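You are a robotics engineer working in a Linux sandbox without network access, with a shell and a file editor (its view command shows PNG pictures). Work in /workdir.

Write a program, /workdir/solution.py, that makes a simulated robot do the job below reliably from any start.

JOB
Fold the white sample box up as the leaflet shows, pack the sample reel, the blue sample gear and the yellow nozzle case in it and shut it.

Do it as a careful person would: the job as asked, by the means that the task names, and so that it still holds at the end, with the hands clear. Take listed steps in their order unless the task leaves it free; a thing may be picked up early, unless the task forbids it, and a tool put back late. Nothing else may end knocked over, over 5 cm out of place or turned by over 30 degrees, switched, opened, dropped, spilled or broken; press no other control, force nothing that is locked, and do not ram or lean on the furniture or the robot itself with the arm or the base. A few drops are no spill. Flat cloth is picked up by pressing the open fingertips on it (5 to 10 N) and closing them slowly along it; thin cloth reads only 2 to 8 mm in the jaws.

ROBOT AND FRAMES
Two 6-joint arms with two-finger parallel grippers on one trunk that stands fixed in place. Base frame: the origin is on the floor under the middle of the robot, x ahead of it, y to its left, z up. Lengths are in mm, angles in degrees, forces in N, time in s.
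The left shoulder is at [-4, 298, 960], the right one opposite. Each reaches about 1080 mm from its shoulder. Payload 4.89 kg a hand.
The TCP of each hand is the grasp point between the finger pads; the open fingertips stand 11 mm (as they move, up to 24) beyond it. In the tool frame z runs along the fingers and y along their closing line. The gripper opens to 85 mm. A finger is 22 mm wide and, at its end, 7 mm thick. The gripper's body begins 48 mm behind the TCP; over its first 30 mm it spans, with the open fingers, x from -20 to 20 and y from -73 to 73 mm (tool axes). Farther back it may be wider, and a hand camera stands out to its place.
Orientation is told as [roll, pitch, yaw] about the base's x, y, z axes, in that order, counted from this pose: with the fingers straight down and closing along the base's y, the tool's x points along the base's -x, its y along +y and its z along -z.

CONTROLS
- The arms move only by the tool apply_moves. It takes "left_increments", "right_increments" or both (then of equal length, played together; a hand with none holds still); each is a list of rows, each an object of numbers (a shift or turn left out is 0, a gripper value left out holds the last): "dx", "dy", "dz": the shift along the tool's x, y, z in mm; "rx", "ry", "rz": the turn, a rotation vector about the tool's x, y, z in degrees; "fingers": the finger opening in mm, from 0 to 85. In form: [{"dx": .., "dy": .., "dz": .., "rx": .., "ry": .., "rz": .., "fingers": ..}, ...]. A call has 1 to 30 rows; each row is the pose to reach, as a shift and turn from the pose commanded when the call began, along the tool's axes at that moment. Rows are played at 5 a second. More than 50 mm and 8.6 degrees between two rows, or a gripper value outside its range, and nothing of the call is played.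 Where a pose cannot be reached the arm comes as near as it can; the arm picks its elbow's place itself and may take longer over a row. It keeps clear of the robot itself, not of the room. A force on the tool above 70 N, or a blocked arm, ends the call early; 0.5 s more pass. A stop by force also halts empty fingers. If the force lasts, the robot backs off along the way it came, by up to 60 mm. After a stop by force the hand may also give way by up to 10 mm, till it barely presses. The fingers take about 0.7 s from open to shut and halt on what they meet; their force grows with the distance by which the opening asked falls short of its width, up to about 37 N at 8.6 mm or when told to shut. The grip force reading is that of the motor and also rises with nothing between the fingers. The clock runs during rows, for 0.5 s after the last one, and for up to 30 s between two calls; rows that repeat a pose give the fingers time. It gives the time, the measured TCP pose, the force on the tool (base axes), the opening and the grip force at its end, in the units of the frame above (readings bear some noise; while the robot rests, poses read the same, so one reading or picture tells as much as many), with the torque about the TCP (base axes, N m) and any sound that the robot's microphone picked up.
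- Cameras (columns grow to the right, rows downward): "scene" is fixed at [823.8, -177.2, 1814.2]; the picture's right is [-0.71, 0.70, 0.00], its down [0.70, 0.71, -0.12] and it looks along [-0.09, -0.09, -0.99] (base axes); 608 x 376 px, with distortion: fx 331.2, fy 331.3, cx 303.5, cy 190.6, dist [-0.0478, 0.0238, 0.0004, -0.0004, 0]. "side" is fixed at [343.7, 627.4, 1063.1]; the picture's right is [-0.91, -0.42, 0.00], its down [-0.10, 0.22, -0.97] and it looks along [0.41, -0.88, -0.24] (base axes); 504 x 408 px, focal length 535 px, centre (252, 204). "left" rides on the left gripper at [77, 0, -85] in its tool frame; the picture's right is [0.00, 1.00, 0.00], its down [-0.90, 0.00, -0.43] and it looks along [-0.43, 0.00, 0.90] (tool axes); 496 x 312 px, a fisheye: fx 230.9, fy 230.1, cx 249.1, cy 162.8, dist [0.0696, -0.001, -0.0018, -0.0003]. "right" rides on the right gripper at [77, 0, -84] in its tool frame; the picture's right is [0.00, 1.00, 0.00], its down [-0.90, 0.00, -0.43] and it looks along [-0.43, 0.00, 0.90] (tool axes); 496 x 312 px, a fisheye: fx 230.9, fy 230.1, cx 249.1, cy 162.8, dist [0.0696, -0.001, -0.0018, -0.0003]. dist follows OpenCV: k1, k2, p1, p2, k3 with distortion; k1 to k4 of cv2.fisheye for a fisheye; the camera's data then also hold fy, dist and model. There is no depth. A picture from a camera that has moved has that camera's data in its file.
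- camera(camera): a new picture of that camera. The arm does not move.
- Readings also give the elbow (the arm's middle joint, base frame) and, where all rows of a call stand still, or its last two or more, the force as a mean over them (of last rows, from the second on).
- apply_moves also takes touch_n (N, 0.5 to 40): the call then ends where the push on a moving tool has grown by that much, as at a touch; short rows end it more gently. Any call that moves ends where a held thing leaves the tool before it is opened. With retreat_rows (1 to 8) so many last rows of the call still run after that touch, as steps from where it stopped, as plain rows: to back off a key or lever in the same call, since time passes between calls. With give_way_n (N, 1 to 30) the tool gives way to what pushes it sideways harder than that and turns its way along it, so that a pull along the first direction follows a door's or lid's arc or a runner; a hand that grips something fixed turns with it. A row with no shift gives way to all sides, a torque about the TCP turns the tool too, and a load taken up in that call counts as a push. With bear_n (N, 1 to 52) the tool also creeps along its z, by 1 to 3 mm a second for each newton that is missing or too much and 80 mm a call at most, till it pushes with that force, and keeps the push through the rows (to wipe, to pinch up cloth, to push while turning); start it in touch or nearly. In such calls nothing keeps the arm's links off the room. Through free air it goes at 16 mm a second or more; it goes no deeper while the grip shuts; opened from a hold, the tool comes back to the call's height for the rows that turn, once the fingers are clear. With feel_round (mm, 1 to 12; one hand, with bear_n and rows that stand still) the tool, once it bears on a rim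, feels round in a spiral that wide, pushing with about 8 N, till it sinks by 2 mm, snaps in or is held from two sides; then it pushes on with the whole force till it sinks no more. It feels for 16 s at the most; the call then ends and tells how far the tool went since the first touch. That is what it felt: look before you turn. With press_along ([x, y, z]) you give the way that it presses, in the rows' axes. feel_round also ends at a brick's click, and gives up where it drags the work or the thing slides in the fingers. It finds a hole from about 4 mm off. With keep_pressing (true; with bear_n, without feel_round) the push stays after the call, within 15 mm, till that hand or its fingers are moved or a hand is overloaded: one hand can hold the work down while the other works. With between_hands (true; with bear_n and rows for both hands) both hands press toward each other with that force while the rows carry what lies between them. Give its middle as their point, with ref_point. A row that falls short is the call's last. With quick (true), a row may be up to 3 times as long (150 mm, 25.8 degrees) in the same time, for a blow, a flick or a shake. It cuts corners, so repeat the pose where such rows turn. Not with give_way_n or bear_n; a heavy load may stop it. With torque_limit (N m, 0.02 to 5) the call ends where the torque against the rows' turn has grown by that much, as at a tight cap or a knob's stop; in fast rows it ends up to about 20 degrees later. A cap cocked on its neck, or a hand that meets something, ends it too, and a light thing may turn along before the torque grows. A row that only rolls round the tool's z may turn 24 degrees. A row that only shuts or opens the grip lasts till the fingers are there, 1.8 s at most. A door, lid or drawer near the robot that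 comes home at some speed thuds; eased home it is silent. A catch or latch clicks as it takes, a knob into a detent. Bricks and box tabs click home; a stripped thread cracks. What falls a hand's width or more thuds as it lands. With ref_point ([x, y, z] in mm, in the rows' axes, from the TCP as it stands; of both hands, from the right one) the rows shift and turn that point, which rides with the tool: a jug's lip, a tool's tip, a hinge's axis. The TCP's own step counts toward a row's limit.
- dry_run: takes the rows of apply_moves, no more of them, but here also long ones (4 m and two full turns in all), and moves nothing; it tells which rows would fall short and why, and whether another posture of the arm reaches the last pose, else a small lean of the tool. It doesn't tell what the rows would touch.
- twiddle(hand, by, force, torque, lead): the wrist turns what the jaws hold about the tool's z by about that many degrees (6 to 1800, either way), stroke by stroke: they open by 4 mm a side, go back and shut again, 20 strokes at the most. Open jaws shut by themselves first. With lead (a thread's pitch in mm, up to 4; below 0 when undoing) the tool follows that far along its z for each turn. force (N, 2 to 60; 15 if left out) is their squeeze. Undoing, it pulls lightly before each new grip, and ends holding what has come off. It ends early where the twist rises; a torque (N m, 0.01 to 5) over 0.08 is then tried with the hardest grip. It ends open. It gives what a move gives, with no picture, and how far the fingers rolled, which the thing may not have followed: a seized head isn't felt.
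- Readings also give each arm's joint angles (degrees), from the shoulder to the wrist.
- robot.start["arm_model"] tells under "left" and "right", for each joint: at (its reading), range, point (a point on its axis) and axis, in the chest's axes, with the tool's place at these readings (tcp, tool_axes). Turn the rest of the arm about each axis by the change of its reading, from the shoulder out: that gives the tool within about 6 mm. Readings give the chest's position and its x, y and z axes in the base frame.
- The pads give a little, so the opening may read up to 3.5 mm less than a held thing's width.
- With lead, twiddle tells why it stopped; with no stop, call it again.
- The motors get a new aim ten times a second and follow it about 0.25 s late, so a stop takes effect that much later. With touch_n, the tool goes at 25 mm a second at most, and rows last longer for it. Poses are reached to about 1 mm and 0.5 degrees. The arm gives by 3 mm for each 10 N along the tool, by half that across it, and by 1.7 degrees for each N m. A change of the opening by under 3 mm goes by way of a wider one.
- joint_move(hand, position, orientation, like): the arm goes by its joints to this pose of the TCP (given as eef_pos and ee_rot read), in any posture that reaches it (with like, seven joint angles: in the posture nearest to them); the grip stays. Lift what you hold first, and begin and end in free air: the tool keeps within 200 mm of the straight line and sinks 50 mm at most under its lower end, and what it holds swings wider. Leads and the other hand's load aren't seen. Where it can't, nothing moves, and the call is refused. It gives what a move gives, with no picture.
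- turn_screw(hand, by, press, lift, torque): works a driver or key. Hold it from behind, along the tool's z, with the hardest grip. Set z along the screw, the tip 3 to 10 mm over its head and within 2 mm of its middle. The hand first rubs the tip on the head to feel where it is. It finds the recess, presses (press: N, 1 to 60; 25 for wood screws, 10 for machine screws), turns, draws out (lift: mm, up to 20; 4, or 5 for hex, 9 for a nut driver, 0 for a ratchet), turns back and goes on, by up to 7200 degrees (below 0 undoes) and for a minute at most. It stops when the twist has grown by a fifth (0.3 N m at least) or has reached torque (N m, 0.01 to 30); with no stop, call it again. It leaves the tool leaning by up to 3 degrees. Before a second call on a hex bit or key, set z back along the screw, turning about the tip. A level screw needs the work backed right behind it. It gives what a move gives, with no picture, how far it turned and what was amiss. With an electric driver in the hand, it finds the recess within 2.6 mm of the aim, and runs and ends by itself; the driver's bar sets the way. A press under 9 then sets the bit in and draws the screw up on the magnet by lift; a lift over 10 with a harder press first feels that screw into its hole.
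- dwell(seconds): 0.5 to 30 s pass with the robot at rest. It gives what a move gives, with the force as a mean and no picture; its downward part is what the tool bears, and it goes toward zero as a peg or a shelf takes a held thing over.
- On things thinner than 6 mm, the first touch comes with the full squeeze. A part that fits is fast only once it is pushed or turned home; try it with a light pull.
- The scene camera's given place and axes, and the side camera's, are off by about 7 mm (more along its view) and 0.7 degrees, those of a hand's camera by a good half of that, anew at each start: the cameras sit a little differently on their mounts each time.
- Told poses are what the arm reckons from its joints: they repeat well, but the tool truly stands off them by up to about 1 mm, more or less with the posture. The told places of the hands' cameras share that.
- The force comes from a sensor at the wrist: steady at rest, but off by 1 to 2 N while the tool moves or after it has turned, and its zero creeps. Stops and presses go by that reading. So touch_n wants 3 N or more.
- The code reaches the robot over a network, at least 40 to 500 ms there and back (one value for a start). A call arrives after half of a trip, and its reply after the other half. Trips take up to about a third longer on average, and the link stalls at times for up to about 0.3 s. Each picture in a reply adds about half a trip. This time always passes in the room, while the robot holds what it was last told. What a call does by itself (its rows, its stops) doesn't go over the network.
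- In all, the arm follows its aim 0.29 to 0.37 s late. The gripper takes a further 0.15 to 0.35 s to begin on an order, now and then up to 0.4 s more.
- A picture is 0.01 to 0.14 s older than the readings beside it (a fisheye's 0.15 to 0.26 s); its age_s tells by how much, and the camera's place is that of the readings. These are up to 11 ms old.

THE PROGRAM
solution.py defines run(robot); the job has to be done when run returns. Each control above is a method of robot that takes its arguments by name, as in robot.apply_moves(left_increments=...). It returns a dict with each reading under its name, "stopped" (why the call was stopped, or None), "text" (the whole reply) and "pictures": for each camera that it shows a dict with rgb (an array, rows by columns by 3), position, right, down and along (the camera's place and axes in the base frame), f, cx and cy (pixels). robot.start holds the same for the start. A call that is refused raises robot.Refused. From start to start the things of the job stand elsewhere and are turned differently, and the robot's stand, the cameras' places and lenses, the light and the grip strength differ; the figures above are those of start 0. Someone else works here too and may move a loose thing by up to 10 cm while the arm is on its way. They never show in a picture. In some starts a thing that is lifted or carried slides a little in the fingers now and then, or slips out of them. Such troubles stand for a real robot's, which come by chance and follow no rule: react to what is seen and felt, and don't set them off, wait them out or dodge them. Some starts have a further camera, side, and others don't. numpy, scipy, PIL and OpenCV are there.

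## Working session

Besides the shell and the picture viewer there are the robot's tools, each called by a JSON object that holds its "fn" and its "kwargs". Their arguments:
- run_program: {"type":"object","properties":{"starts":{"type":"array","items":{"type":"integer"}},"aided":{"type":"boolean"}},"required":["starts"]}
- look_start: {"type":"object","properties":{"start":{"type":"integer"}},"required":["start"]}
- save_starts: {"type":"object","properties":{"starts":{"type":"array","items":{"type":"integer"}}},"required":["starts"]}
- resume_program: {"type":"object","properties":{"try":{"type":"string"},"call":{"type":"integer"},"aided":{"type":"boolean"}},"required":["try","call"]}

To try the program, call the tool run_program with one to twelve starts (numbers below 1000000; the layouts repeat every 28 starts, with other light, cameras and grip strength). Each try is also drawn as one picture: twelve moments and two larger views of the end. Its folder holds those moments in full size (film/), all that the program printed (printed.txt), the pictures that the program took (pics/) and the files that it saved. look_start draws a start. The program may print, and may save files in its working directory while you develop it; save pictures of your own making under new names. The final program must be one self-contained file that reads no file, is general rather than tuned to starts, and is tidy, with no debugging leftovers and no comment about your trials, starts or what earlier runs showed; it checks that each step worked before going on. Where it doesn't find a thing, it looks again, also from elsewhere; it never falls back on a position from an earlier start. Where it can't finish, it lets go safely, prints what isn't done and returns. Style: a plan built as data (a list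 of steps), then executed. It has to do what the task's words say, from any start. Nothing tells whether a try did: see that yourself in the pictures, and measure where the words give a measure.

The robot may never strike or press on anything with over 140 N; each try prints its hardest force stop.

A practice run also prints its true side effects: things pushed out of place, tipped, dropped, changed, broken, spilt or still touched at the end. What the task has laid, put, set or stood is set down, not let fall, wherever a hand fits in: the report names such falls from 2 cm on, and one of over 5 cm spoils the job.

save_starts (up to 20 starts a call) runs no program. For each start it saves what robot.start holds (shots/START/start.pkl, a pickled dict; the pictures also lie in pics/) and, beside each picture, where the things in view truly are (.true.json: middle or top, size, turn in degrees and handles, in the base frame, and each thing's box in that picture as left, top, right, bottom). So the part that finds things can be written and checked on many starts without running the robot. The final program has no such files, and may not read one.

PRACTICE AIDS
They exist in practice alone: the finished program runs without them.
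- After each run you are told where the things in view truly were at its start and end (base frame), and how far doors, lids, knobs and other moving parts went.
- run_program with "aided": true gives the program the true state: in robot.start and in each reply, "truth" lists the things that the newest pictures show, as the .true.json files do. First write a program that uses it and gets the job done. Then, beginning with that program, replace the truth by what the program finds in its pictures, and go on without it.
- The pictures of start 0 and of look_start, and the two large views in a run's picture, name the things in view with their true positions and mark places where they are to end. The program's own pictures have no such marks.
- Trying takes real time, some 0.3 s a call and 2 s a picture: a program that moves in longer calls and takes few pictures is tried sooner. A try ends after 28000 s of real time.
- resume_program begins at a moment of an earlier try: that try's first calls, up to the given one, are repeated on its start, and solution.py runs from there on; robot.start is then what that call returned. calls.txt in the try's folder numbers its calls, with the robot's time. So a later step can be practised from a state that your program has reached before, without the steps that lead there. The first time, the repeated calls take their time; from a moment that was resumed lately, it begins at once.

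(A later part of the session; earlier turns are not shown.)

{"fn": "run_program", "kwargs": {"starts": [84,86,89,90,94,95,97,99,101,110], "aided": true}}

```text
start 84: the program ran to its end; ended at 614 s after 298 calls; force stops 0; side effects: none; picture: runs/042_start84/film.png
truly, at the start (base frame, mm): white sample box middle [754.0, -116.0, 741.0], turned -15.0 degrees; sample reel middle [952.0, -486.0, 749.0], turned 25.0 degrees; white sample box inside top [754.0, -115.0, 742.0], turned -15.0 degrees; blue sample gear middle [769.0, -385.0, 748.0], turned 1.0 degrees; yellow nozzle case middle [662.0, -515.0, 748.0], turned 68.0 degrees; white sample box left side middle [650.0, -88.0, 741.0], turned to -0.0 degrees (shut 90.0, open 0.0); white sample box left back ear middle [675.0, 4.0, 741.0], turned to 0.0 degrees (shut 90.0, open 0.0); white sample box left front ear middle [625.0, -182.0, 741.0], turned to -0.0 degrees (shut 90.0, open 0.0); white sample box left lid wing middle [709.0, 95.0, 741.0], turned to 0.0 degrees (shut 90.0, open 0.0); white sample box back wall middle [779.0, -23.0, 741.0], turned to -0.0 degrees (shut 90.0, open 0.0); white sample box front wall middle [729.0, -209.0, 741.0], turned to -0.0 degrees (shut 90.0, open 0.0); white sample box lid middle [803.0, 66.0, 741.0], turned to 0.0 degrees (shut 90.0, open 0.0); white sample box wall top middle [722.0, -237.0, 741.0], turned to -0.0 degrees (shut 90.0, open 0.0); white sample box inner wall middle [714.0, -265.0, 741.0], turned to -0.0 degrees (shut 90.0, open 0.0); white sample box lid flap middle [826.0, 151.0, 741.0], turned to 0.0 degrees (shut 90.0, open 0.0); white sample box right side middle [858.0, -144.0, 741.0], turned to -0.0 degrees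 (shut 90.0, open 0.0)
truly, at the end (base frame, mm): white sample box middle [736.0, 270.0, 741.0], turned -22.0 degrees; sample reel middle [952.0, -486.0, 749.0], turned 25.0 degrees; white sample box inside top [737.0, 271.0, 742.0], turned -22.0 degrees; blue sample gear middle [769.0, -385.0, 748.0], turned 1.0 degrees; yellow nozzle case middle [662.0, -515.0, 748.0], turned 68.0 degrees; white sample box wall top middle [711.0, 207.0, 794.0], turned to 92.2 degrees (shut 90.0, open 0.0); white sample box right front ear middle [759.0, 188.0, 767.0], turned to 89.6 degrees (shut 90.0, open 0.0); white sample box front wall middle [710.0, 205.0, 768.0], turned to 89.5 degrees (shut 90.0, open 0.0); white sample box inner wall middle [712.0, 210.0, 768.0], turned to 87.0 degrees (shut 90.0, open 0.0); white sample box left front ear middle [663.0, 227.0, 767.0], turned to 89.6 degrees (shut 90.0, open 0.0); white sample box right side middle [811.0, 239.0, 768.0], turned to 90.0 degrees (shut 90.0, open 0.0); white sample box left side middle [661.0, 300.0, 768.0], turned to 90.1 degrees (shut 90.0, open 0.0); white sample box right back ear middle [811.0, 313.0, 767.0], turned to 86.9 degrees (shut 90.0, open 0.0); white sample box left back ear middle [713.0, 353.0, 767.0], turned to 87.0 degrees (shut 90.0, open 0.0); white sample box back wall middle [770.0, 354.0, 757.0], turned to 36.8 degrees (shut 90.0, open 0.0); white sample box lid middle [798.0, 423.0, 812.0], turned to -0.4 degrees (shut 90.0, open 0.0)
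truly, parts that move: white sample box left side turns from 90 (shut) to 0 (open) degrees: -0 at the start, -0 to 149.5 on the way, 90.1 at the end; white sample box left back ear turns from 90 (shut) to 0 (open) degrees: 0 at the start, -27.7 to 168.1 on the way, 87 at the end; white sample box left front ear turns from 90 (shut) to 0 (open) degrees: -0 at the start, -27.7 to 165.8 on the way, 89.6 at the end; white sample box left lid wing turns from 90 (shut) to 0 (open) degrees: 0 at the start, 0 to 0 on the way, 0 at the end; white sample box back wall turns from 90 (shut) to 0 (open) degrees: -0 at the start, -2.6 to 40.2 on the way, 36.8 at the end; white sample box front wall turns from 90 (shut) to 0 (open) degrees: -0 at the start, -0.2 to 90.5 on the way, 89.5 at the end; white sample box lid turns from 90 (shut) to 0 (open) degrees: 0 at the start, -1 to 12.8 on the way, -0.4 at the end; white sample box wall top turns from 90 (shut) to 0 (open) degrees: -0 at the start, -0 to 95.1 on the way, 92.2 at the end
Could not fold in the flap: the box does not look as it should
Could not get ready again: the box does not look as it should
Could not get ready again: the box does not look as it should
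Could not get ready again: the box does not look as it should
FAILED 15

start 86: the program ran to its end; ended at 666 s after 296 calls; force stops 0; side effects: none; picture: runs/042_start86/film.png
truly, at the start (base frame, mm): white sample box middle [767.0, -146.0, 741.0], turned 14.0 degrees; sample reel middle [628.0, -407.0, 749.0], turned 54.0 degrees; white sample box inside top [767.0, -144.0, 742.0], turned 14.0 degrees; blue sample gear middle [757.0, -446.0, 748.0], turned 117.0 degrees; yellow nozzle case middle [930.0, -310.0, 748.0], turned 179.0 degrees; white sample box left lid wing middle [625.0, 17.0, 741.0], turned to 0.0 degrees (shut 90.0, open 0.0); white sample box lid flap middle [699.0, 123.0, 741.0], turned to 0.0 degrees (shut 90.0, open 0.0); white sample box left back ear middle [640.0, -79.0, 741.0], turned to 0.0 degrees (shut 90.0, open 0.0); white sample box lid middle [721.0, 37.0, 741.0], turned to 0.0 degrees (shut 90.0, open 0.0); white sample box back wall middle [744.0, -52.0, 741.0], turned to -0.0 degrees (shut 90.0, open 0.0); white sample box left side middle [663.0, -172.0, 741.0], turned to -0.0 degrees (shut 90.0, open 0.0); white sample box left front ear middle [687.0, -266.0, 741.0], turned to -0.0 degrees (shut 90.0, open 0.0); white sample box right lid wing middle [815.0, 65.0, 741.0], turned to 0.0 degrees (shut 90.0, open 0.0); white sample box inner wall middle [805.0, -294.0, 741.0], turned to -0.0 degrees (shut 90.0, open 0.0); white sample box wall top middle [798.0, -267.0, 741.0], turned to -0.0 degrees (shut 90.0, open 0.0); white sample box right back ear middle [848.0, -27.0, 741.0], turned to 0.0 degrees (shut 90.0, open 0.0)
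truly, at the end (base frame, mm): white sample box middle [680.0, 265.0, 741.0], turned -18.0 degrees; sample reel middle [628.0, -407.0, 749.0], turned 54.0 degrees; white sample box inside top [681.0, 267.0, 742.0], turned -18.0 degrees; blue sample gear middle [757.0, -446.0, 748.0], turned 117.0 degrees; yellow nozzle case middle [930.0, -310.0, 748.0], turned 179.0 degrees; white sample box wall top middle [659.0, 201.0, 794.0], turned to 88.0 degrees (shut 90.0, open 0.0); white sample box right front ear middle [709.0, 185.0, 768.0], turned to 89.6 degrees (shut 90.0, open 0.0); white sample box front wall middle [659.0, 199.0, 768.0], turned to 89.5 degrees (shut 90.0, open 0.0); white sample box inner wall middle [660.0, 204.0, 768.0], turned to 91.2 degrees (shut 90.0, open 0.0); white sample box left front ear middle [610.0, 217.0, 767.0], turned to 89.6 degrees (shut 90.0, open 0.0); white sample box right side middle [758.0, 240.0, 768.0], turned to 89.3 degrees (shut 90.0, open 0.0); white sample box left side middle [603.0, 290.0, 768.0], turned to 89.7 degrees (shut 90.0, open 0.0); white sample box right back ear middle [752.0, 315.0, 768.0], turned to 85.9 degrees (shut 90.0, open 0.0); white sample box left back ear middle [651.0, 347.0, 767.0], turned to 87.0 degrees (shut 90.0, open 0.0); white sample box back wall middle [708.0, 352.0, 757.0], turned to 36.8 degrees (shut 90.0, open 0.0); white sample box lid middle [731.0, 423.0, 812.0], turned to -0.6 degrees (shut 90.0, open 0.0)
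truly, parts that move: white sample box left lid wing turns from 90 (shut) to 0 (open) degrees: 0 at the start, 0 to 0 on the way, 0 at the end; white sample box lid flap turns from 90 (shut) to 0 (open) degrees: 0 at the start, 0 to 2.9 on the way, 1.2 at the end; white sample box left back ear turns from 90 (shut) to 0 (open) degrees: 0 at the start, -26.7 to 168.1 on the way, 87 at the end; white sample box lid turns from 90 (shut) to 0 (open) degrees: 0 at the start, -1.1 to 12.9 on the way, -0.6 at the end; white sample box back wall turns from 90 (shut) to 0 (open) degrees: -0 at the start, -2.7 to 39.3 on the way, 36.8 at the end; white sample box left side turns from 90 (shut) to 0 (open) degrees: -0 at the start, -0 to 148.6 on the way, 89.7 at the end; white sample box left front ear turns from 90 (shut) to 0 (open) degrees: -0 at the start, -26.8 to 165.2 on the way, 89.6 at the end; white sample box right lid wing turns from 90 (shut) to 0 (open) degrees: 0 at the start, 0 to 0 on the way, 0 at the end
Could not fold in the flap: the box does not look as it should
Could not get ready again: the box does not look as it should
Could not get ready again: the box does not look as it should
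Could not get ready again: the box does not look as it should
FAILED 15

start 89: the program ran to its end; ended at 658 s after 301 calls; force stops 0; side effects: none; picture: runs/042_start89/film.png
truly, at the start (base frame, mm): white sample box middle [598.0, -60.0, 741.0], turned -29.0 degrees; sample reel middle [887.0, -349.0, 749.0], turned 20.0 degrees; white sample box inside top [599.0, -59.0, 742.0], turned -29.0 degrees; blue sample gear middle [582.0, -373.0, 748.0], turned -59.0 degrees; yellow nozzle case middle [803.0, -314.0, 748.0], turned 52.0 degrees; white sample box left side middle [504.0, -7.0, 741.0], turned to -0.0 degrees (shut 90.0, open 0.0); white sample box left back ear middle [551.0, 76.0, 741.0], turned to 0.0 degrees (shut 90.0, open 0.0); white sample box back wall middle [645.0, 24.0, 741.0], turned to -0.0 degrees (shut 90.0, open 0.0); white sample box left front ear middle [457.0, -92.0, 741.0], turned to -0.0 degrees (shut 90.0, open 0.0); white sample box left lid wing middle [607.0, 155.0, 741.0], turned to 0.0 degrees (shut 90.0, open 0.0); white sample box front wall middle [551.0, -144.0, 741.0], turned to -0.0 degrees (shut 90.0, open 0.0); white sample box lid middle [690.0, 104.0, 741.0], turned to 0.0 degrees (shut 90.0, open 0.0); white sample box right side middle [692.0, -113.0, 741.0], turned to -0.0 degrees (shut 90.0, open 0.0); white sample box wall top middle [537.0, -169.0, 741.0], turned to -0.0 degrees (shut 90.0, open 0.0); white sample box right back ear middle [738.0, -30.0, 741.0], turned to 0.0 degrees (shut 90.0, open 0.0); white sample box inner wall middle [523.0, -194.0, 741.0], turned to -0.0 degrees (shut 90.0, open 0.0)
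truly, at the end (base frame, mm): white sample box middle [570.0, 266.0, 741.0], turned -10.0 degrees; sample reel middle [887.0, -349.0, 749.0], turned 20.0 degrees; white sample box inside top [570.0, 267.0, 742.0], turned -10.0 degrees; blue sample gear middle [582.0, -373.0, 748.0], turned -59.0 degrees; yellow nozzle case middle [803.0, -314.0, 748.0], turned 52.0 degrees; white sample box wall top middle [558.0, 200.0, 794.0], turned to 89.0 degrees (shut 90.0, open 0.0); white sample box right front ear middle [609.0, 191.0, 767.0], turned to 89.6 degrees (shut 90.0, open 0.0); white sample box front wall middle [558.0, 197.0, 768.0], turned to 89.5 degrees (shut 90.0, open 0.0); white sample box inner wall middle [559.0, 202.0, 768.0], turned to 90.2 degrees (shut 90.0, open 0.0); white sample box left front ear middle [507.0, 209.0, 767.0], turned to 89.6 degrees (shut 90.0, open 0.0); white sample box right side middle [650.0, 252.0, 768.0], turned to 89.9 degrees (shut 90.0, open 0.0); white sample box left side middle [490.0, 280.0, 768.0], turned to 89.9 degrees (shut 90.0, open 0.0); white sample box right back ear middle [634.0, 325.0, 767.0], turned to 86.8 degrees (shut 90.0, open 0.0); white sample box left back ear middle [530.0, 343.0, 767.0], turned to 86.8 degrees (shut 90.0, open 0.0); white sample box back wall middle [586.0, 356.0, 757.0], turned to 36.9 degrees (shut 90.0, open 0.0); white sample box lid middle [599.0, 429.0, 812.0], turned to -0.5 degrees (shut 90.0, open 0.0)
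truly, parts that move: white sample box left side turns from 90 (shut) to 0 (open) degrees: -0 at the start, -0 to 149.8 on the way, 89.9 at the end; white sample box left back ear turns from 90 (shut) to 0 (open) degrees: 0 at the start, -27.7 to 167 on the way, 86.8 at the end; white sample box back wall turns from 90 (shut) to 0 (open) degrees: -0 at the start, -2.3 to 39.4 on the way, 36.9 at the end; white sample box left front ear turns from 90 (shut) to 0 (open) degrees: -0 at the start, -27.7 to 165 on the way, 89.6 at the end; white sample box left lid wing turns from 90 (shut) to 0 (open) degrees: 0 at the start, 0 to 0 on the way, 0 at the end; white sample box front wall turns from 90 (shut) to 0 (open) degrees: -0 at the start, -0 to 90.6 on the way, 89.5 at the end; white sample box lid turns from 90 (shut) to 0 (open) degrees: 0 at the start, -1.1 to 12.9 on the way, -0.5 at the end; white sample box right side turns from 90 (shut) to 0 (open) degrees: -0 at the start, -0 to 150 on the way, 89.9 at the end
Could not fold in the flap: the box does not look as it should
Could not get ready again: the box does not look as it should
Could not get ready again: the box does not look as it should
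Could not get ready again: the box does not look as it should
FAILED 15

start 90: the program ran to its end; ended at 630 s after 302 calls; force stops 0; side effects: none; picture: runs/042_start90/film.png
truly, at the start (base frame, mm): white sample box middle [657.0, -94.0, 741.0], turned -17.0 degrees; sample reel middle [835.0, -221.0, 749.0], turned 43.0 degrees; white sample box inside top [657.0, -93.0, 742.0], turned -17.0 degrees; blue sample gear middle [707.0, -461.0, 748.0], turned 139.0 degrees; yellow nozzle case middle [595.0, -351.0, 748.0], turned 80.0 degrees; white sample box left back ear middle [583.0, 29.0, 741.0], turned to 0.0 degrees (shut 90.0, open 0.0); white sample box left side middle [554.0, -62.0, 741.0], turned to -0.0 degrees (shut 90.0, open 0.0); white sample box back wall middle [685.0, -2.0, 741.0], turned to -0.0 degrees (shut 90.0, open 0.0); white sample box left lid wing middle [620.0, 119.0, 741.0], turned to 0.0 degrees (shut 90.0, open 0.0); white sample box left front ear middle [526.0, -154.0, 741.0], turned to -0.0 degrees (shut 90.0, open 0.0); white sample box lid middle [713.0, 86.0, 741.0], turned to 0.0 degrees (shut 90.0, open 0.0); white sample box front wall middle [628.0, -186.0, 741.0], turned to -0.0 degrees (shut 90.0, open 0.0); white sample box inner wall middle [611.0, -241.0, 741.0], turned to -0.0 degrees (shut 90.0, open 0.0); white sample box wall top middle [620.0, -213.0, 741.0], turned to -0.0 degrees (shut 90.0, open 0.0); white sample box right back ear middle [788.0, -34.0, 741.0], turned to 0.0 degrees (shut 90.0, open 0.0); white sample box right side middle [760.0, -126.0, 741.0], turned to -0.0 degrees (shut 90.0, open 0.0)
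truly, at the end (base frame, mm): white sample box middle [581.0, 270.0, 741.0], turned -18.0 degrees; sample reel middle [835.0, -221.0, 749.0], turned 43.0 degrees; white sample box inside top [582.0, 271.0, 742.0], turned -18.0 degrees; blue sample gear middle [707.0, -461.0, 748.0], turned 139.0 degrees; yellow nozzle case middle [595.0, -351.0, 748.0], turned 80.0 degrees; box leaflet middle [1003.0, -131.0, 873.0], turned -89.0 degrees
truly, parts that move: white sample box left back ear turns from 90 (shut) to 0 (open) degrees: 0 at the start, -27.7 to 167 on the way, 86.6 at the end; white sample box left side turns from 90 (shut) to 0 (open) degrees: -0 at the start, -0 to 149.5 on the way, 89.8 at the end; white sample box back wall turns from 90 (shut) to 0 (open) degrees: -0 at the start, -1.9 to 40.2 on the way, 36.7 at the end; white sample box left lid wing turns from 90 (shut) to 0 (open) degrees: 0 at the start, 0 to 0 on the way, 0 at the end; white sample box left front ear turns from 90 (shut) to 0 (open) degrees: -0 at the start, -27.7 to 164 on the way, 89.6 at the end; white sample box lid turns from 90 (shut) to 0 (open) degrees: 0 at the start, -1.1 to 12.8 on the way, -0.6 at the end; white sample box front wall turns from 90 (shut) to 0 (open) degrees: -0 at the start, -0 to 90.6 on the way, 89.5 at the end; white sample box inner wall turns from 90 (shut) to 0 (open) degrees: -0 at the start, -0 to 141.1 on the way, 92.8 at the end
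Could not fold in the flap: the box does not look as it should
Could not get ready again: out of reach
Could not get ready again: the box does not look as it should
Could not get ready again: the box does not look as it should
FAILED 15

start 94: the program ran to its end; ended at 579 s after 307 calls; force stops 0; side effects: none; picture: runs/042_start94/film.png
truly, at the start (base frame, mm): white sample box middle [529.0, -54.0, 741.0], turned -26.0 degrees; sample reel middle [465.0, -275.0, 749.0], turned 99.0 degrees; white sample box inside top [529.0, -53.0, 742.0], turned -26.0 degrees; blue sample gear middle [697.0, -252.0, 748.0], turned 129.0 degrees; yellow nozzle case middle [592.0, -370.0, 748.0], turned -80.0 degrees; white sample box back wall middle [571.0, 32.0, 741.0], turned to -0.0 degrees (shut 90.0, open 0.0); white sample box left back ear middle [475.0, 79.0, 741.0], turned to 0.0 degrees (shut 90.0, open 0.0); white sample box lid middle [612.0, 115.0, 741.0], turned to 0.0 degrees (shut 90.0, open 0.0); white sample box right back ear middle [667.0, -16.0, 741.0], turned to 0.0 degrees (shut 90.0, open 0.0); white sample box left lid wing middle [526.0, 161.0, 741.0], turned to 0.0 degrees (shut 90.0, open 0.0); white sample box left side middle [432.0, -7.0, 741.0], turned to -0.0 degrees (shut 90.0, open 0.0); white sample box right lid wing middle [702.0, 75.0, 741.0], turned to 0.0 degrees (shut 90.0, open 0.0); white sample box right side middle [625.0, -102.0, 741.0], turned to -0.0 degrees (shut 90.0, open 0.0); white sample box lid flap middle [651.0, 194.0, 741.0], turned to 0.0 degrees (shut 90.0, open 0.0); white sample box front wall middle [486.0, -141.0, 741.0], turned to -0.0 degrees (shut 90.0, open 0.0); white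 sample box left front ear middle [390.0, -93.0, 741.0], turned to -0.0 degrees (shut 90.0, open 0.0)
truly, at the end (base frame, mm): white sample box middle [531.0, 270.0, 741.0], turned -18.0 degrees; sample reel middle [465.0, -275.0, 749.0], turned 99.0 degrees; white sample box inside top [532.0, 271.0, 742.0], turned -18.0 degrees; blue sample gear middle [697.0, -252.0, 748.0], turned 129.0 degrees; yellow nozzle case middle [592.0, -370.0, 748.0], turned -80.0 degrees; white sample box wall top middle [510.0, 206.0, 794.0], turned to 88.5 degrees (shut 90.0, open 0.0); white sample box right front ear middle [560.0, 190.0, 768.0], turned to 89.6 degrees (shut 90.0, open 0.0); white sample box front wall middle [510.0, 203.0, 768.0], turned to 89.5 degrees (shut 90.0, open 0.0); white sample box inner wall middle [511.0, 208.0, 768.0], turned to 90.7 degrees (shut 90.0, open 0.0); white sample box left front ear middle [461.0, 222.0, 767.0], turned to 89.6 degrees (shut 90.0, open 0.0); white sample box right side middle [609.0, 245.0, 768.0], turned to 89.3 degrees (shut 90.0, open 0.0); white sample box left side middle [454.0, 295.0, 768.0], turned to 89.6 degrees (shut 90.0, open 0.0); white sample box right back ear middle [603.0, 319.0, 768.0], turned to 85.9 degrees (shut 90.0, open 0.0); white sample box left back ear middle [502.0, 352.0, 767.0], turned to 86.4 degrees (shut 90.0, open 0.0); white sample box back wall middle [560.0, 356.0, 757.0], turned to 36.3 degrees (shut 90.0, open 0.0); white sample box lid middle [583.0, 428.0, 811.0], turned to -0.5 degrees (shut 90.0, open 0.0)
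truly, parts that move: white sample box back wall turns from 90 (shut) to 0 (open) degrees: -0 at the start, -2.7 to 39.5 on the way, 36.3 at the end; white sample box left back ear turns from 90 (shut) to 0 (open) degrees: 0 at the start, -27.8 to 166.2 on the way, 86.4 at the end; white sample box lid turns from 90 (shut) to 0 (open) degrees: 0 at the start, -1.3 to 13 on the way, -0.5 at the end; white sample box right back ear turns from 90 (shut) to 0 (open) degrees: 0 at the start, -29.7 to 167.2 on the way, 85.9 at the end; white sample box left lid wing turns from 90 (shut) to 0 (open) degrees: 0 at the start, 0 to 0 on the way, 0 at the end; white sample box left side turns from 90 (shut) to 0 (open) degrees: -0 at the start, -0 to 150.2 on the way, 89.6 at the end; white sample box right lid wing turns from 90 (shut) to 0 (open) degrees: 0 at the start, 0 to 0 on the way, 0 at the end; white sample box right side turns from 90 (shut) to 0 (open) degrees: -0 at the start, -0 to 150.6 on the way, 89.3 at the end
Could not fold in the flap: the box does not look as it should
Could not get ready again: the box does not look as it should
Could not get ready again: the box does not look as it should
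Could not get ready again: the box does not look as it should
FAILED 15

start 95: the program ran to its end; ended at 574 s after 297 calls; force stops 0; side effects: none; picture: runs/042_start95/film.png
truly, at the start (base frame, mm): white sample box middle [690.0, -83.0, 741.0], turned 25.0 degrees; sample reel middle [769.0, -286.0, 749.0], turned -27.0 degrees; white sample box inside top [689.0, -82.0, 742.0], turned 25.0 degrees; blue sample gear middle [593.0, -385.0, 748.0], turned 121.0 degrees; yellow nozzle case middle [669.0, -334.0, 748.0], turned 70.0 degrees; white sample box left lid wing middle [520.0, 49.0, 741.0], turned to 0.0 degrees (shut 90.0, open 0.0); white sample box left back ear middle [552.0, -42.0, 741.0], turned to 0.0 degrees (shut 90.0, open 0.0); white sample box lid middle [610.0, 88.0, 741.0], turned to 0.0 degrees (shut 90.0, open 0.0); white sample box back wall middle [649.0, 4.0, 741.0], turned to -0.0 degrees (shut 90.0, open 0.0); white sample box left side middle [593.0, -129.0, 741.0], turned to -0.0 degrees (shut 90.0, open 0.0); white sample box lid flap middle [572.0, 167.0, 741.0], turned to 0.0 degrees (shut 90.0, open 0.0); white sample box right lid wing middle [697.0, 132.0, 741.0], turned to 0.0 degrees (shut 90.0, open 0.0); white sample box right back ear middle [746.0, 49.0, 741.0], turned to 0.0 degrees (shut 90.0, open 0.0); white sample box right side middle [787.0, -37.0, 741.0], turned to -0.0 degrees (shut 90.0, open 0.0); white sample box left front ear middle [634.0, -216.0, 741.0], turned to -0.0 degrees (shut 90.0, open 0.0); white sample box front wall middle [731.0, -170.0, 741.0], turned to -0.0 degrees (shut 90.0, open 0.0)
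truly, at the end (base frame, mm): white sample box middle [623.0, 268.0, 741.0], turned -16.0 degrees; sample reel middle [769.0, -286.0, 749.0], turned -27.0 degrees; white sample box inside top [624.0, 269.0, 742.0], turned -16.0 degrees; blue sample gear middle [593.0, -385.0, 748.0], turned 121.0 degrees; yellow nozzle case middle [669.0, -334.0, 748.0], turned 70.0 degrees; white sample box wall top middle [605.0, 203.0, 794.0], turned to 86.6 degrees (shut 90.0, open 0.0); white sample box right front ear middle [655.0, 189.0, 768.0], turned to 89.6 degrees (shut 90.0, open 0.0); white sample box front wall middle [604.0, 201.0, 768.0], turned to 89.5 degrees (shut 90.0, open 0.0); white sample box inner wall middle [605.0, 206.0, 768.0], turned to 92.6 degrees (shut 90.0, open 0.0); white sample box left front ear middle [555.0, 218.0, 767.0], turned to 89.6 degrees (shut 90.0, open 0.0); white sample box right side middle [701.0, 246.0, 768.0], turned to 89.2 degrees (shut 90.0, open 0.0); white sample box left side middle [545.0, 291.0, 768.0], turned to 89.7 degrees (shut 90.0, open 0.0); white sample box right back ear middle [693.0, 320.0, 768.0], turned to 85.8 degrees (shut 90.0, open 0.0); white sample box left back ear middle [591.0, 349.0, 767.0], turned to 86.4 degrees (shut 90.0, open 0.0); white sample box back wall middle [648.0, 356.0, 757.0], turned to 36.7 degrees (shut 90.0, open 0.0); white sample box lid middle [669.0, 427.0, 812.0], turned to -0.5 degrees (shut 90.0, open 0.0)
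truly, parts that move: white sample box left lid wing turns from 90 (shut) to 0 (open) degrees: 0 at the start, 0 to 0 on the way, 0 at the end; white sample box left back ear turns from 90 (shut) to 0 (open) degrees: 0 at the start, -25.6 to 166.8 on the way, 86.4 at the end; white sample box lid turns from 90 (shut) to 0 (open) degrees: 0 at the start, -1.1 to 12.7 on the way, -0.5 at the end; white sample box back wall turns from 90 (shut) to 0 (open) degrees: -0 at the start, -2.7 to 39.5 on the way, 36.7 at the end; white sample box left side turns from 90 (shut) to 0 (open) degrees: -0 at the start, -0 to 148.2 on the way, 89.7 at the end; white sample box lid flap turns from 90 (shut) to 0 (open) degrees: 0 at the start, 0 to 2.6 on the way, 1.2 at the end; white sample box right lid wing turns from 90 (shut) to 0 (open) degrees: 0 at the start, 0 to 0.1 on the way, 0 at the end; white sample box right back ear turns from 90 (shut) to 0 (open) degrees: 0 at the start, -27.7 to 167.2 on the way, 85.8 at the end
Could not fold in the flap: the box does not look as it should
Could not get ready again: the box does not look as it should
Could not get ready again: the box does not look as it should
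Could not get ready again: the box does not look as it should
FAILED 15

start 97: the program ran to its end; ended at 596 s after 302 calls; force stops 0; side effects: none; picture: runs/042_start97/film.png
truly, at the start (base frame, mm): white sample box middle [716.0, 22.0, 741.0], turned -25.0 degrees; sample reel middle [779.0, -300.0, 749.0], turned -14.0 degrees; white sample box inside top [716.0, 23.0, 742.0], turned -25.0 degrees; blue sample gear middle [805.0, -450.0, 748.0], turned -107.0 degrees; yellow nozzle case middle [594.0, -267.0, 748.0], turned -76.0 degrees; white sample box left side middle [618.0, 67.0, 741.0], turned to -0.0 degrees (shut 90.0, open 0.0); white sample box left front ear middle [578.0, -20.0, 741.0], turned to -0.0 degrees (shut 90.0, open 0.0); white sample box front wall middle [675.0, -65.0, 741.0], turned to -0.0 degrees (shut 90.0, open 0.0); white sample box wall top middle [663.0, -91.0, 741.0], turned to -0.0 degrees (shut 90.0, open 0.0); white sample box left back ear middle [659.0, 154.0, 741.0], turned to 0.0 degrees (shut 90.0, open 0.0); white sample box back wall middle [756.0, 109.0, 741.0], turned to -0.0 degrees (shut 90.0, open 0.0); white sample box inner wall middle [651.0, -117.0, 741.0], turned to -0.0 degrees (shut 90.0, open 0.0); white sample box right side middle [813.0, -23.0, 741.0], turned to -0.0 degrees (shut 90.0, open 0.0); white sample box right front ear middle [772.0, -111.0, 741.0], turned to -0.0 degrees (shut 90.0, open 0.0); white sample box right back ear middle [853.0, 64.0, 741.0], turned to 0.0 degrees (shut 90.0, open 0.0); white sample box left lid wing middle [708.0, 238.0, 741.0], turned to 0.0 degrees (shut 90.0, open 0.0)
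truly, at the end (base frame, mm): white sample box middle [590.0, 267.0, 741.0], turned -19.0 degrees; sample reel middle [779.0, -300.0, 749.0], turned -14.0 degrees; white sample box inside top [591.0, 268.0, 742.0], turned -19.0 degrees; blue sample gear middle [805.0, -450.0, 748.0], turned -107.0 degrees; yellow nozzle case middle [594.0, -267.0, 748.0], turned -76.0 degrees; white sample box wall top middle [568.0, 203.0, 794.0], turned to 88.2 degrees (shut 90.0, open 0.0); white sample box right front ear middle [617.0, 186.0, 768.0], turned to 89.6 degrees (shut 90.0, open 0.0); white sample box front wall middle [567.0, 201.0, 768.0], turned to 89.5 degrees (shut 90.0, open 0.0); white sample box inner wall middle [569.0, 206.0, 768.0], turned to 91.0 degrees (shut 90.0, open 0.0); white sample box left front ear middle [519.0, 220.0, 767.0], turned to 89.6 degrees (shut 90.0, open 0.0); white sample box right side middle [667.0, 240.0, 768.0], turned to 89.3 degrees (shut 90.0, open 0.0); white sample box left side middle [514.0, 293.0, 768.0], turned to 89.8 degrees (shut 90.0, open 0.0); white sample box right back ear middle [663.0, 315.0, 768.0], turned to 85.9 degrees (shut 90.0, open 0.0); white sample box left back ear middle [563.0, 349.0, 767.0], turned to 86.6 degrees (shut 90.0, open 0.0); white sample box back wall middle [620.0, 353.0, 757.0], turned to 36.8 degrees (shut 90.0, open 0.0); white sample box lid middle [645.0, 423.0, 812.0], turned to -0.4 degrees (shut 90.0, open 0.0)
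truly, parts that move: white sample box left side turns from 90 (shut) to 0 (open) degrees: -0 at the start, -0 to 150 on the way, 89.8 at the end; white sample box left front ear turns from 90 (shut) to 0 (open) degrees: -0 at the start, -27.7 to 164 on the way, 89.6 at the end; white sample box front wall turns from 90 (shut) to 0 (open) degrees: -0 at the start, -0.2 to 90.5 on the way, 89.5 at the end; white sample box wall top turns from 90 (shut) to 0 (open) degrees: -0 at the start, -0 to 91.2 on the way, 88.2 at the end; white sample box left back ear turns from 90 (shut) to 0 (open) degrees: 0 at the start, -27.7 to 167.7 on the way, 86.6 at the end; white sample box back wall turns from 90 (shut) to 0 (open) degrees: -0 at the start, -2.4 to 40.1 on the way, 36.8 at the end; white sample box inner wall turns from 90 (shut) to 0 (open) degrees: -0 at the start, -0 to 139.3 on the way, 91 at the end; white sample box right side turns from 90 (shut) to 0 (open) degrees: -0 at the start, -0 to 150 on the way, 89.3 at the end
Could not fold in the flap: the box does not look as it should
Could not get ready again: the box does not look as it should
Could not get ready again: the box does not look as it should
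Could not get ready again: the box does not look as it should
FAILED 15

start 99: the program ran to its end; ended at 594 s after 295 calls; force stops 0; side effects: none; picture: runs/042_start99/film.png
truly, at the start (base frame, mm): white sample box middle [727.0, -42.0, 741.0], turned -16.0 degrees; sample reel middle [772.0, -371.0, 749.0], turned -22.0 degrees; white sample box inside top [728.0, -40.0, 742.0], turned -16.0 degrees; blue sample gear middle [845.0, -455.0, 748.0], turned -10.0 degrees; yellow nozzle case middle [754.0, -490.0, 748.0], turned 60.0 degrees; white sample box left side middle [624.0, -13.0, 741.0], turned to -0.0 degrees (shut 90.0, open 0.0); white sample box left back ear middle [650.0, 79.0, 741.0], turned to 0.0 degrees (shut 90.0, open 0.0); white sample box left front ear middle [598.0, -106.0, 741.0], turned to -0.0 degrees (shut 90.0, open 0.0); white sample box back wall middle [753.0, 51.0, 741.0], turned to -0.0 degrees (shut 90.0, open 0.0); white sample box front wall middle [701.0, -134.0, 741.0], turned to -0.0 degrees (shut 90.0, open 0.0); white sample box left lid wing middle [685.0, 170.0, 741.0], turned to 0.0 degrees (shut 90.0, open 0.0); white sample box wall top middle [694.0, -162.0, 741.0], turned to -0.0 degrees (shut 90.0, open 0.0); white sample box inner wall middle [686.0, -190.0, 741.0], turned to -0.0 degrees (shut 90.0, open 0.0); white sample box lid middle [778.0, 140.0, 741.0], turned to 0.0 degrees (shut 90.0, open 0.0); white sample box right side middle [831.0, -71.0, 741.0], turned to -0.0 degrees (shut 90.0, open 0.0); white sample box right back ear middle [856.0, 21.0, 741.0], turned to 0.0 degrees (shut 90.0, open 0.0)
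truly, at the end (base frame, mm): white sample box middle [681.0, 267.0, 741.0], turned -19.0 degrees; sample reel middle [772.0, -371.0, 749.0], turned -22.0 degrees; white sample box inside top [682.0, 268.0, 742.0], turned -19.0 degrees; blue sample gear middle [845.0, -455.0, 748.0], turned -10.0 degrees; yellow nozzle case middle [754.0, -490.0, 748.0], turned 60.0 degrees; white sample box wall top middle [660.0, 203.0, 794.0], turned to 87.4 degrees (shut 90.0, open 0.0); white sample box right front ear middle [709.0, 187.0, 768.0], turned to 89.6 degrees (shut 90.0, open 0.0); white sample box front wall middle [659.0, 201.0, 768.0], turned to 89.5 degrees (shut 90.0, open 0.0); white sample box inner wall middle [661.0, 206.0, 768.0], turned to 91.8 degrees (shut 90.0, open 0.0); white sample box left front ear middle [611.0, 220.0, 767.0], turned to 89.6 degrees (shut 90.0, open 0.0); white sample box right side middle [759.0, 241.0, 768.0], turned to 89.2 degrees (shut 90.0, open 0.0); white sample box left side middle [604.0, 293.0, 768.0], turned to 89.7 degrees (shut 90.0, open 0.0); white sample box right back ear middle [754.0, 316.0, 768.0], turned to 85.8 degrees (shut 90.0, open 0.0); white sample box left back ear middle [653.0, 349.0, 767.0], turned to 86.5 degrees (shut 90.0, open 0.0); white sample box back wall middle [710.0, 353.0, 757.0], turned to 36.9 degrees (shut 90.0, open 0.0); white sample box lid middle [734.0, 424.0, 812.0], turned to -0.5 degrees (shut 90.0, open 0.0)
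truly, parts that move: white sample box left side turns from 90 (shut) to 0 (open) degrees: -0 at the start, -0 to 149.6 on the way, 89.7 at the end; white sample box left back ear turns from 90 (shut) to 0 (open) degrees: 0 at the start, -27.7 to 167.1 on the way, 86.5 at the end; white sample box left front ear turns from 90 (shut) to 0 (open) degrees: -0 at the start, -27.7 to 164.3 on the way, 89.6 at the end; white sample box back wall turns from 90 (shut) to 0 (open) degrees: -0 at the start, -2.6 to 39.3 on the way, 36.9 at the end; white sample box front wall turns from 90 (shut) to 0 (open) degrees: -0 at the start, -0.2 to 90.5 on the way, 89.5 at the end; white sample box left lid wing turns from 90 (shut) to 0 (open) degrees: 0 at the start, 0 to 0 on the way, 0 at the end; white sample box wall top turns from 90 (shut) to 0 (open) degrees: -0 at the start, -0 to 89.2 on the way, 87.4 at the end; white sample box inner wall turns from 90 (shut) to 0 (open) degrees: -0 at the start, -0 to 139.3 on the way, 91.8 at the end
Could not fold in the flap: the box does not look as it should
Could not get ready again: the box does not look as it should
Could not get ready again: the box does not look as it should
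Could not get ready again: the box does not look as it should
FAILED 15

start 101: the program ran to its end; ended at 611 s after 303 calls; force stops 0; side effects: none; picture: runs/042_start101/film.png
truly, at the start (base frame, mm): white sample box middle [840.0, -56.0, 741.0], turned 13.0 degrees; sample reel middle [748.0, -330.0, 749.0], turned -119.0 degrees; white sample box inside top [839.0, -55.0, 742.0], turned 13.0 degrees; blue sample gear middle [861.0, -301.0, 748.0], turned 156.0 degrees; yellow nozzle case middle [791.0, -517.0, 748.0], turned -153.0 degrees; white sample box left back ear middle [713.0, 12.0, 741.0], turned to 0.0 degrees (shut 90.0, open 0.0); white sample box left lid wing middle [700.0, 108.0, 741.0], turned to 0.0 degrees (shut 90.0, open 0.0); white sample box left side middle [735.0, -81.0, 741.0], turned to -0.0 degrees (shut 90.0, open 0.0); white sample box lid middle [796.0, 127.0, 741.0], turned to 0.0 degrees (shut 90.0, open 0.0); white sample box back wall middle [817.0, 37.0, 741.0], turned to -0.0 degrees (shut 90.0, open 0.0); white sample box lid flap middle [775.0, 213.0, 741.0], turned to 0.0 degrees (shut 90.0, open 0.0); white sample box left front ear middle [758.0, -175.0, 741.0], turned to -0.0 degrees (shut 90.0, open 0.0)
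truly, at the end (base frame, mm): white sample box middle [715.0, 234.0, 741.0], turned -6.0 degrees; sample reel middle [748.0, -330.0, 749.0], turned -119.0 degrees; white sample box inside top [716.0, 235.0, 742.0], turned -6.0 degrees; blue sample gear middle [861.0, -301.0, 748.0], turned 156.0 degrees; yellow nozzle case middle [791.0, -517.0, 748.0], turned -153.0 degrees; white sample box wall top middle [708.0, 167.0, 794.0], turned to 88.7 degrees (shut 90.0, open 0.0); white sample box front wall middle [708.0, 165.0, 768.0], turned to 89.5 degrees (shut 90.0, open 0.0); white sample box right front ear middle [760.0, 161.0, 767.0], turned to 89.6 degrees (shut 90.0, open 0.0); white sample box inner wall middle [708.0, 170.0, 768.0], turned to 90.5 degrees (shut 90.0, open 0.0); white sample box left front ear middle [657.0, 173.0, 767.0], turned to 89.6 degrees (shut 90.0, open 0.0); white sample box right side middle [796.0, 225.0, 768.0], turned to 89.7 degrees (shut 90.0, open 0.0); white sample box left side middle [635.0, 243.0, 768.0], turned to 89.8 degrees (shut 90.0, open 0.0); white sample box right back ear middle [776.0, 297.0, 767.0], turned to 86.6 degrees (shut 90.0, open 0.0); white sample box left back ear middle [670.0, 308.0, 767.0], turned to 86.7 degrees (shut 90.0, open 0.0); white sample box back wall middle [725.0, 324.0, 757.0], turned to 37.1 degrees (shut 90.0, open 0.0); white sample box lid middle [733.0, 398.0, 813.0], turned to -0.4 degrees (shut 90.0, open 0.0)
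truly, parts that move: white sample box left back ear turns from 90 (shut) to 0 (open) degrees: 0 at the start, -27.7 to 167.1 on the way, 86.7 at the end; white sample box left lid wing turns from 90 (shut) to 0 (open) degrees: 0 at the start, 0 to 0 on the way, 0 at the end; white sample box left side turns from 90 (shut) to 0 (open) degrees: -0 at the start, -0 to 149.3 on the way, 89.8 at the end; white sample box lid turns from 90 (shut) to 0 (open) degrees: 0 at the start, -1.1 to 12.6 on the way, -0.4 at the end; white sample box back wall turns from 90 (shut) to 0 (open) degrees: -0 at the start, -2.6 to 39.2 on the way, 37.1 at the end; white sample box lid flap turns from 90 (shut) to 0 (open) degrees: 0 at the start, 0 to 2.8 on the way, 1.2 at the end; white sample box left front ear turns from 90 (shut) to 0 (open) degrees: -0 at the start, -27.7 to 163.7 on the way, 89.6 at the end; white sample box right lid wing turns from 90 (shut) to 0 (open) degrees: 0 at the start, 0 to 0 on the way, 0 at the end
Could not fold in the flap: the box does not look as it should
Could not get ready again: the box does not look as it should
Could not get ready again: the box does not look as it should
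Could not get ready again: the box does not look as it should
FAILED 15

start 110: the program ran to its end; ended at 645 s after 300 calls; force stops 0; side effects: none; picture: runs/042_start110/film.png
truly, at the start (base frame, mm): white sample box middle [727.0, 52.0, 741.0], turned 16.0 degrees; sample reel middle [822.0, -246.0, 749.0], turned 12.0 degrees; white sample box inside top [727.0, 53.0, 742.0], turned 16.0 degrees; blue sample gear middle [595.0, -230.0, 748.0], turned 168.0 degrees; yellow nozzle case middle [709.0, -267.0, 748.0], turned -134.0 degrees; white sample box left back ear middle [598.0, 115.0, 741.0], turned to 0.0 degrees (shut 90.0, open 0.0); white sample box left side middle [624.0, 23.0, 741.0], turned to -0.0 degrees (shut 90.0, open 0.0); white sample box left lid wing middle [581.0, 211.0, 741.0], turned to 0.0 degrees (shut 90.0, open 0.0); white sample box back wall middle [701.0, 145.0, 741.0], turned to -0.0 degrees (shut 90.0, open 0.0); white sample box left front ear middle [650.0, -70.0, 741.0], turned to -0.0 degrees (shut 90.0, open 0.0); white sample box lid middle [676.0, 234.0, 741.0], turned to 0.0 degrees (shut 90.0, open 0.0); white sample box front wall middle [753.0, -40.0, 741.0], turned to -0.0 degrees (shut 90.0, open 0.0); white sample box wall top middle [761.0, -68.0, 741.0], turned to -0.0 degrees (shut 90.0, open 0.0); white sample box lid flap middle [652.0, 319.0, 741.0], turned to 0.0 degrees (shut 90.0, open 0.0); white sample box right back ear middle [804.0, 173.0, 741.0], turned to 0.0 degrees (shut 90.0, open 0.0); white sample box right side middle [831.0, 82.0, 741.0], turned to -0.0 degrees (shut 90.0, open 0.0)
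truly, at the end (base frame, mm): white sample box middle [587.0, 265.0, 741.0], turned -19.0 degrees; sample reel middle [822.0, -246.0, 749.0], turned 12.0 degrees; white sample box inside top [587.0, 266.0, 742.0], turned -19.0 degrees; blue sample gear middle [595.0, -230.0, 748.0], turned 168.0 degrees; yellow nozzle case middle [709.0, -267.0, 748.0], turned -134.0 degrees; white sample box wall top middle [565.0, 201.0, 794.0], turned to 89.1 degrees (shut 90.0, open 0.0); white sample box right front ear middle [613.0, 185.0, 767.0], turned to 89.6 degrees (shut 90.0, open 0.0); white sample box front wall middle [564.0, 199.0, 768.0], turned to 89.5 degrees (shut 90.0, open 0.0); white sample box inner wall middle [566.0, 204.0, 768.0], turned to 90.1 degrees (shut 90.0, open 0.0); white sample box left front ear middle [516.0, 218.0, 767.0], turned to 89.6 degrees (shut 90.0, open 0.0); white sample box right side middle [663.0, 239.0, 768.0], turned to 90.2 degrees (shut 90.0, open 0.0); white sample box left side middle [510.0, 292.0, 768.0], turned to 89.7 degrees (shut 90.0, open 0.0); white sample box right back ear middle [659.0, 313.0, 767.0], turned to 87.2 degrees (shut 90.0, open 0.0); white sample box left back ear middle [559.0, 348.0, 767.0], turned to 86.5 degrees (shut 90.0, open 0.0); white sample box back wall middle [616.0, 351.0, 757.0], turned to 36.8 degrees (shut 90.0, open 0.0); white sample box lid middle [640.0, 422.0, 812.0], turned to -0.5 degrees (shut 90.0, open 0.0)
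truly, parts that move: white sample box left back ear turns from 90 (shut) to 0 (open) degrees: 0 at the start, -27.7 to 167.4 on the way, 86.5 at the end; white sample box left side turns from 90 (shut) to 0 (open) degrees: -0 at the start, -0 to 149.2 on the way, 89.7 at the end; white sample box left lid wing turns from 90 (shut) to 0 (open) degrees: 0 at the start, 0 to 0 on the way, 0 at the end; white sample box back wall turns from 90 (shut) to 0 (open) degrees: -0 at the start, -2.7 to 39.3 on the way, 36.8 at the end; white sample box left front ear turns from 90 (shut) to 0 (open) degrees: -0 at the start, -27.7 to 164.9 on the way, 89.6 at the end; white sample box lid turns from 90 (shut) to 0 (open) degrees: 0 at the start, -1.3 to 12.8 on the way, -0.5 at the end; white sample box front wall turns from 90 (shut) to 0 (open) degrees: -0 at the start, -0 to 90.5 on the way, 89.5 at the end; white sample box wall top turns from 90 (shut) to 0 (open) degrees: -0 at the start, -0 to 92.4 on the way, 89.1 at the end
Could not fold in the flap: the box does not look as it should
Could not get ready again: the box does not look as it should
Could not get ready again: the box does not look as it should
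Could not get ready again: the box does not look as it should
FAILED 15
```

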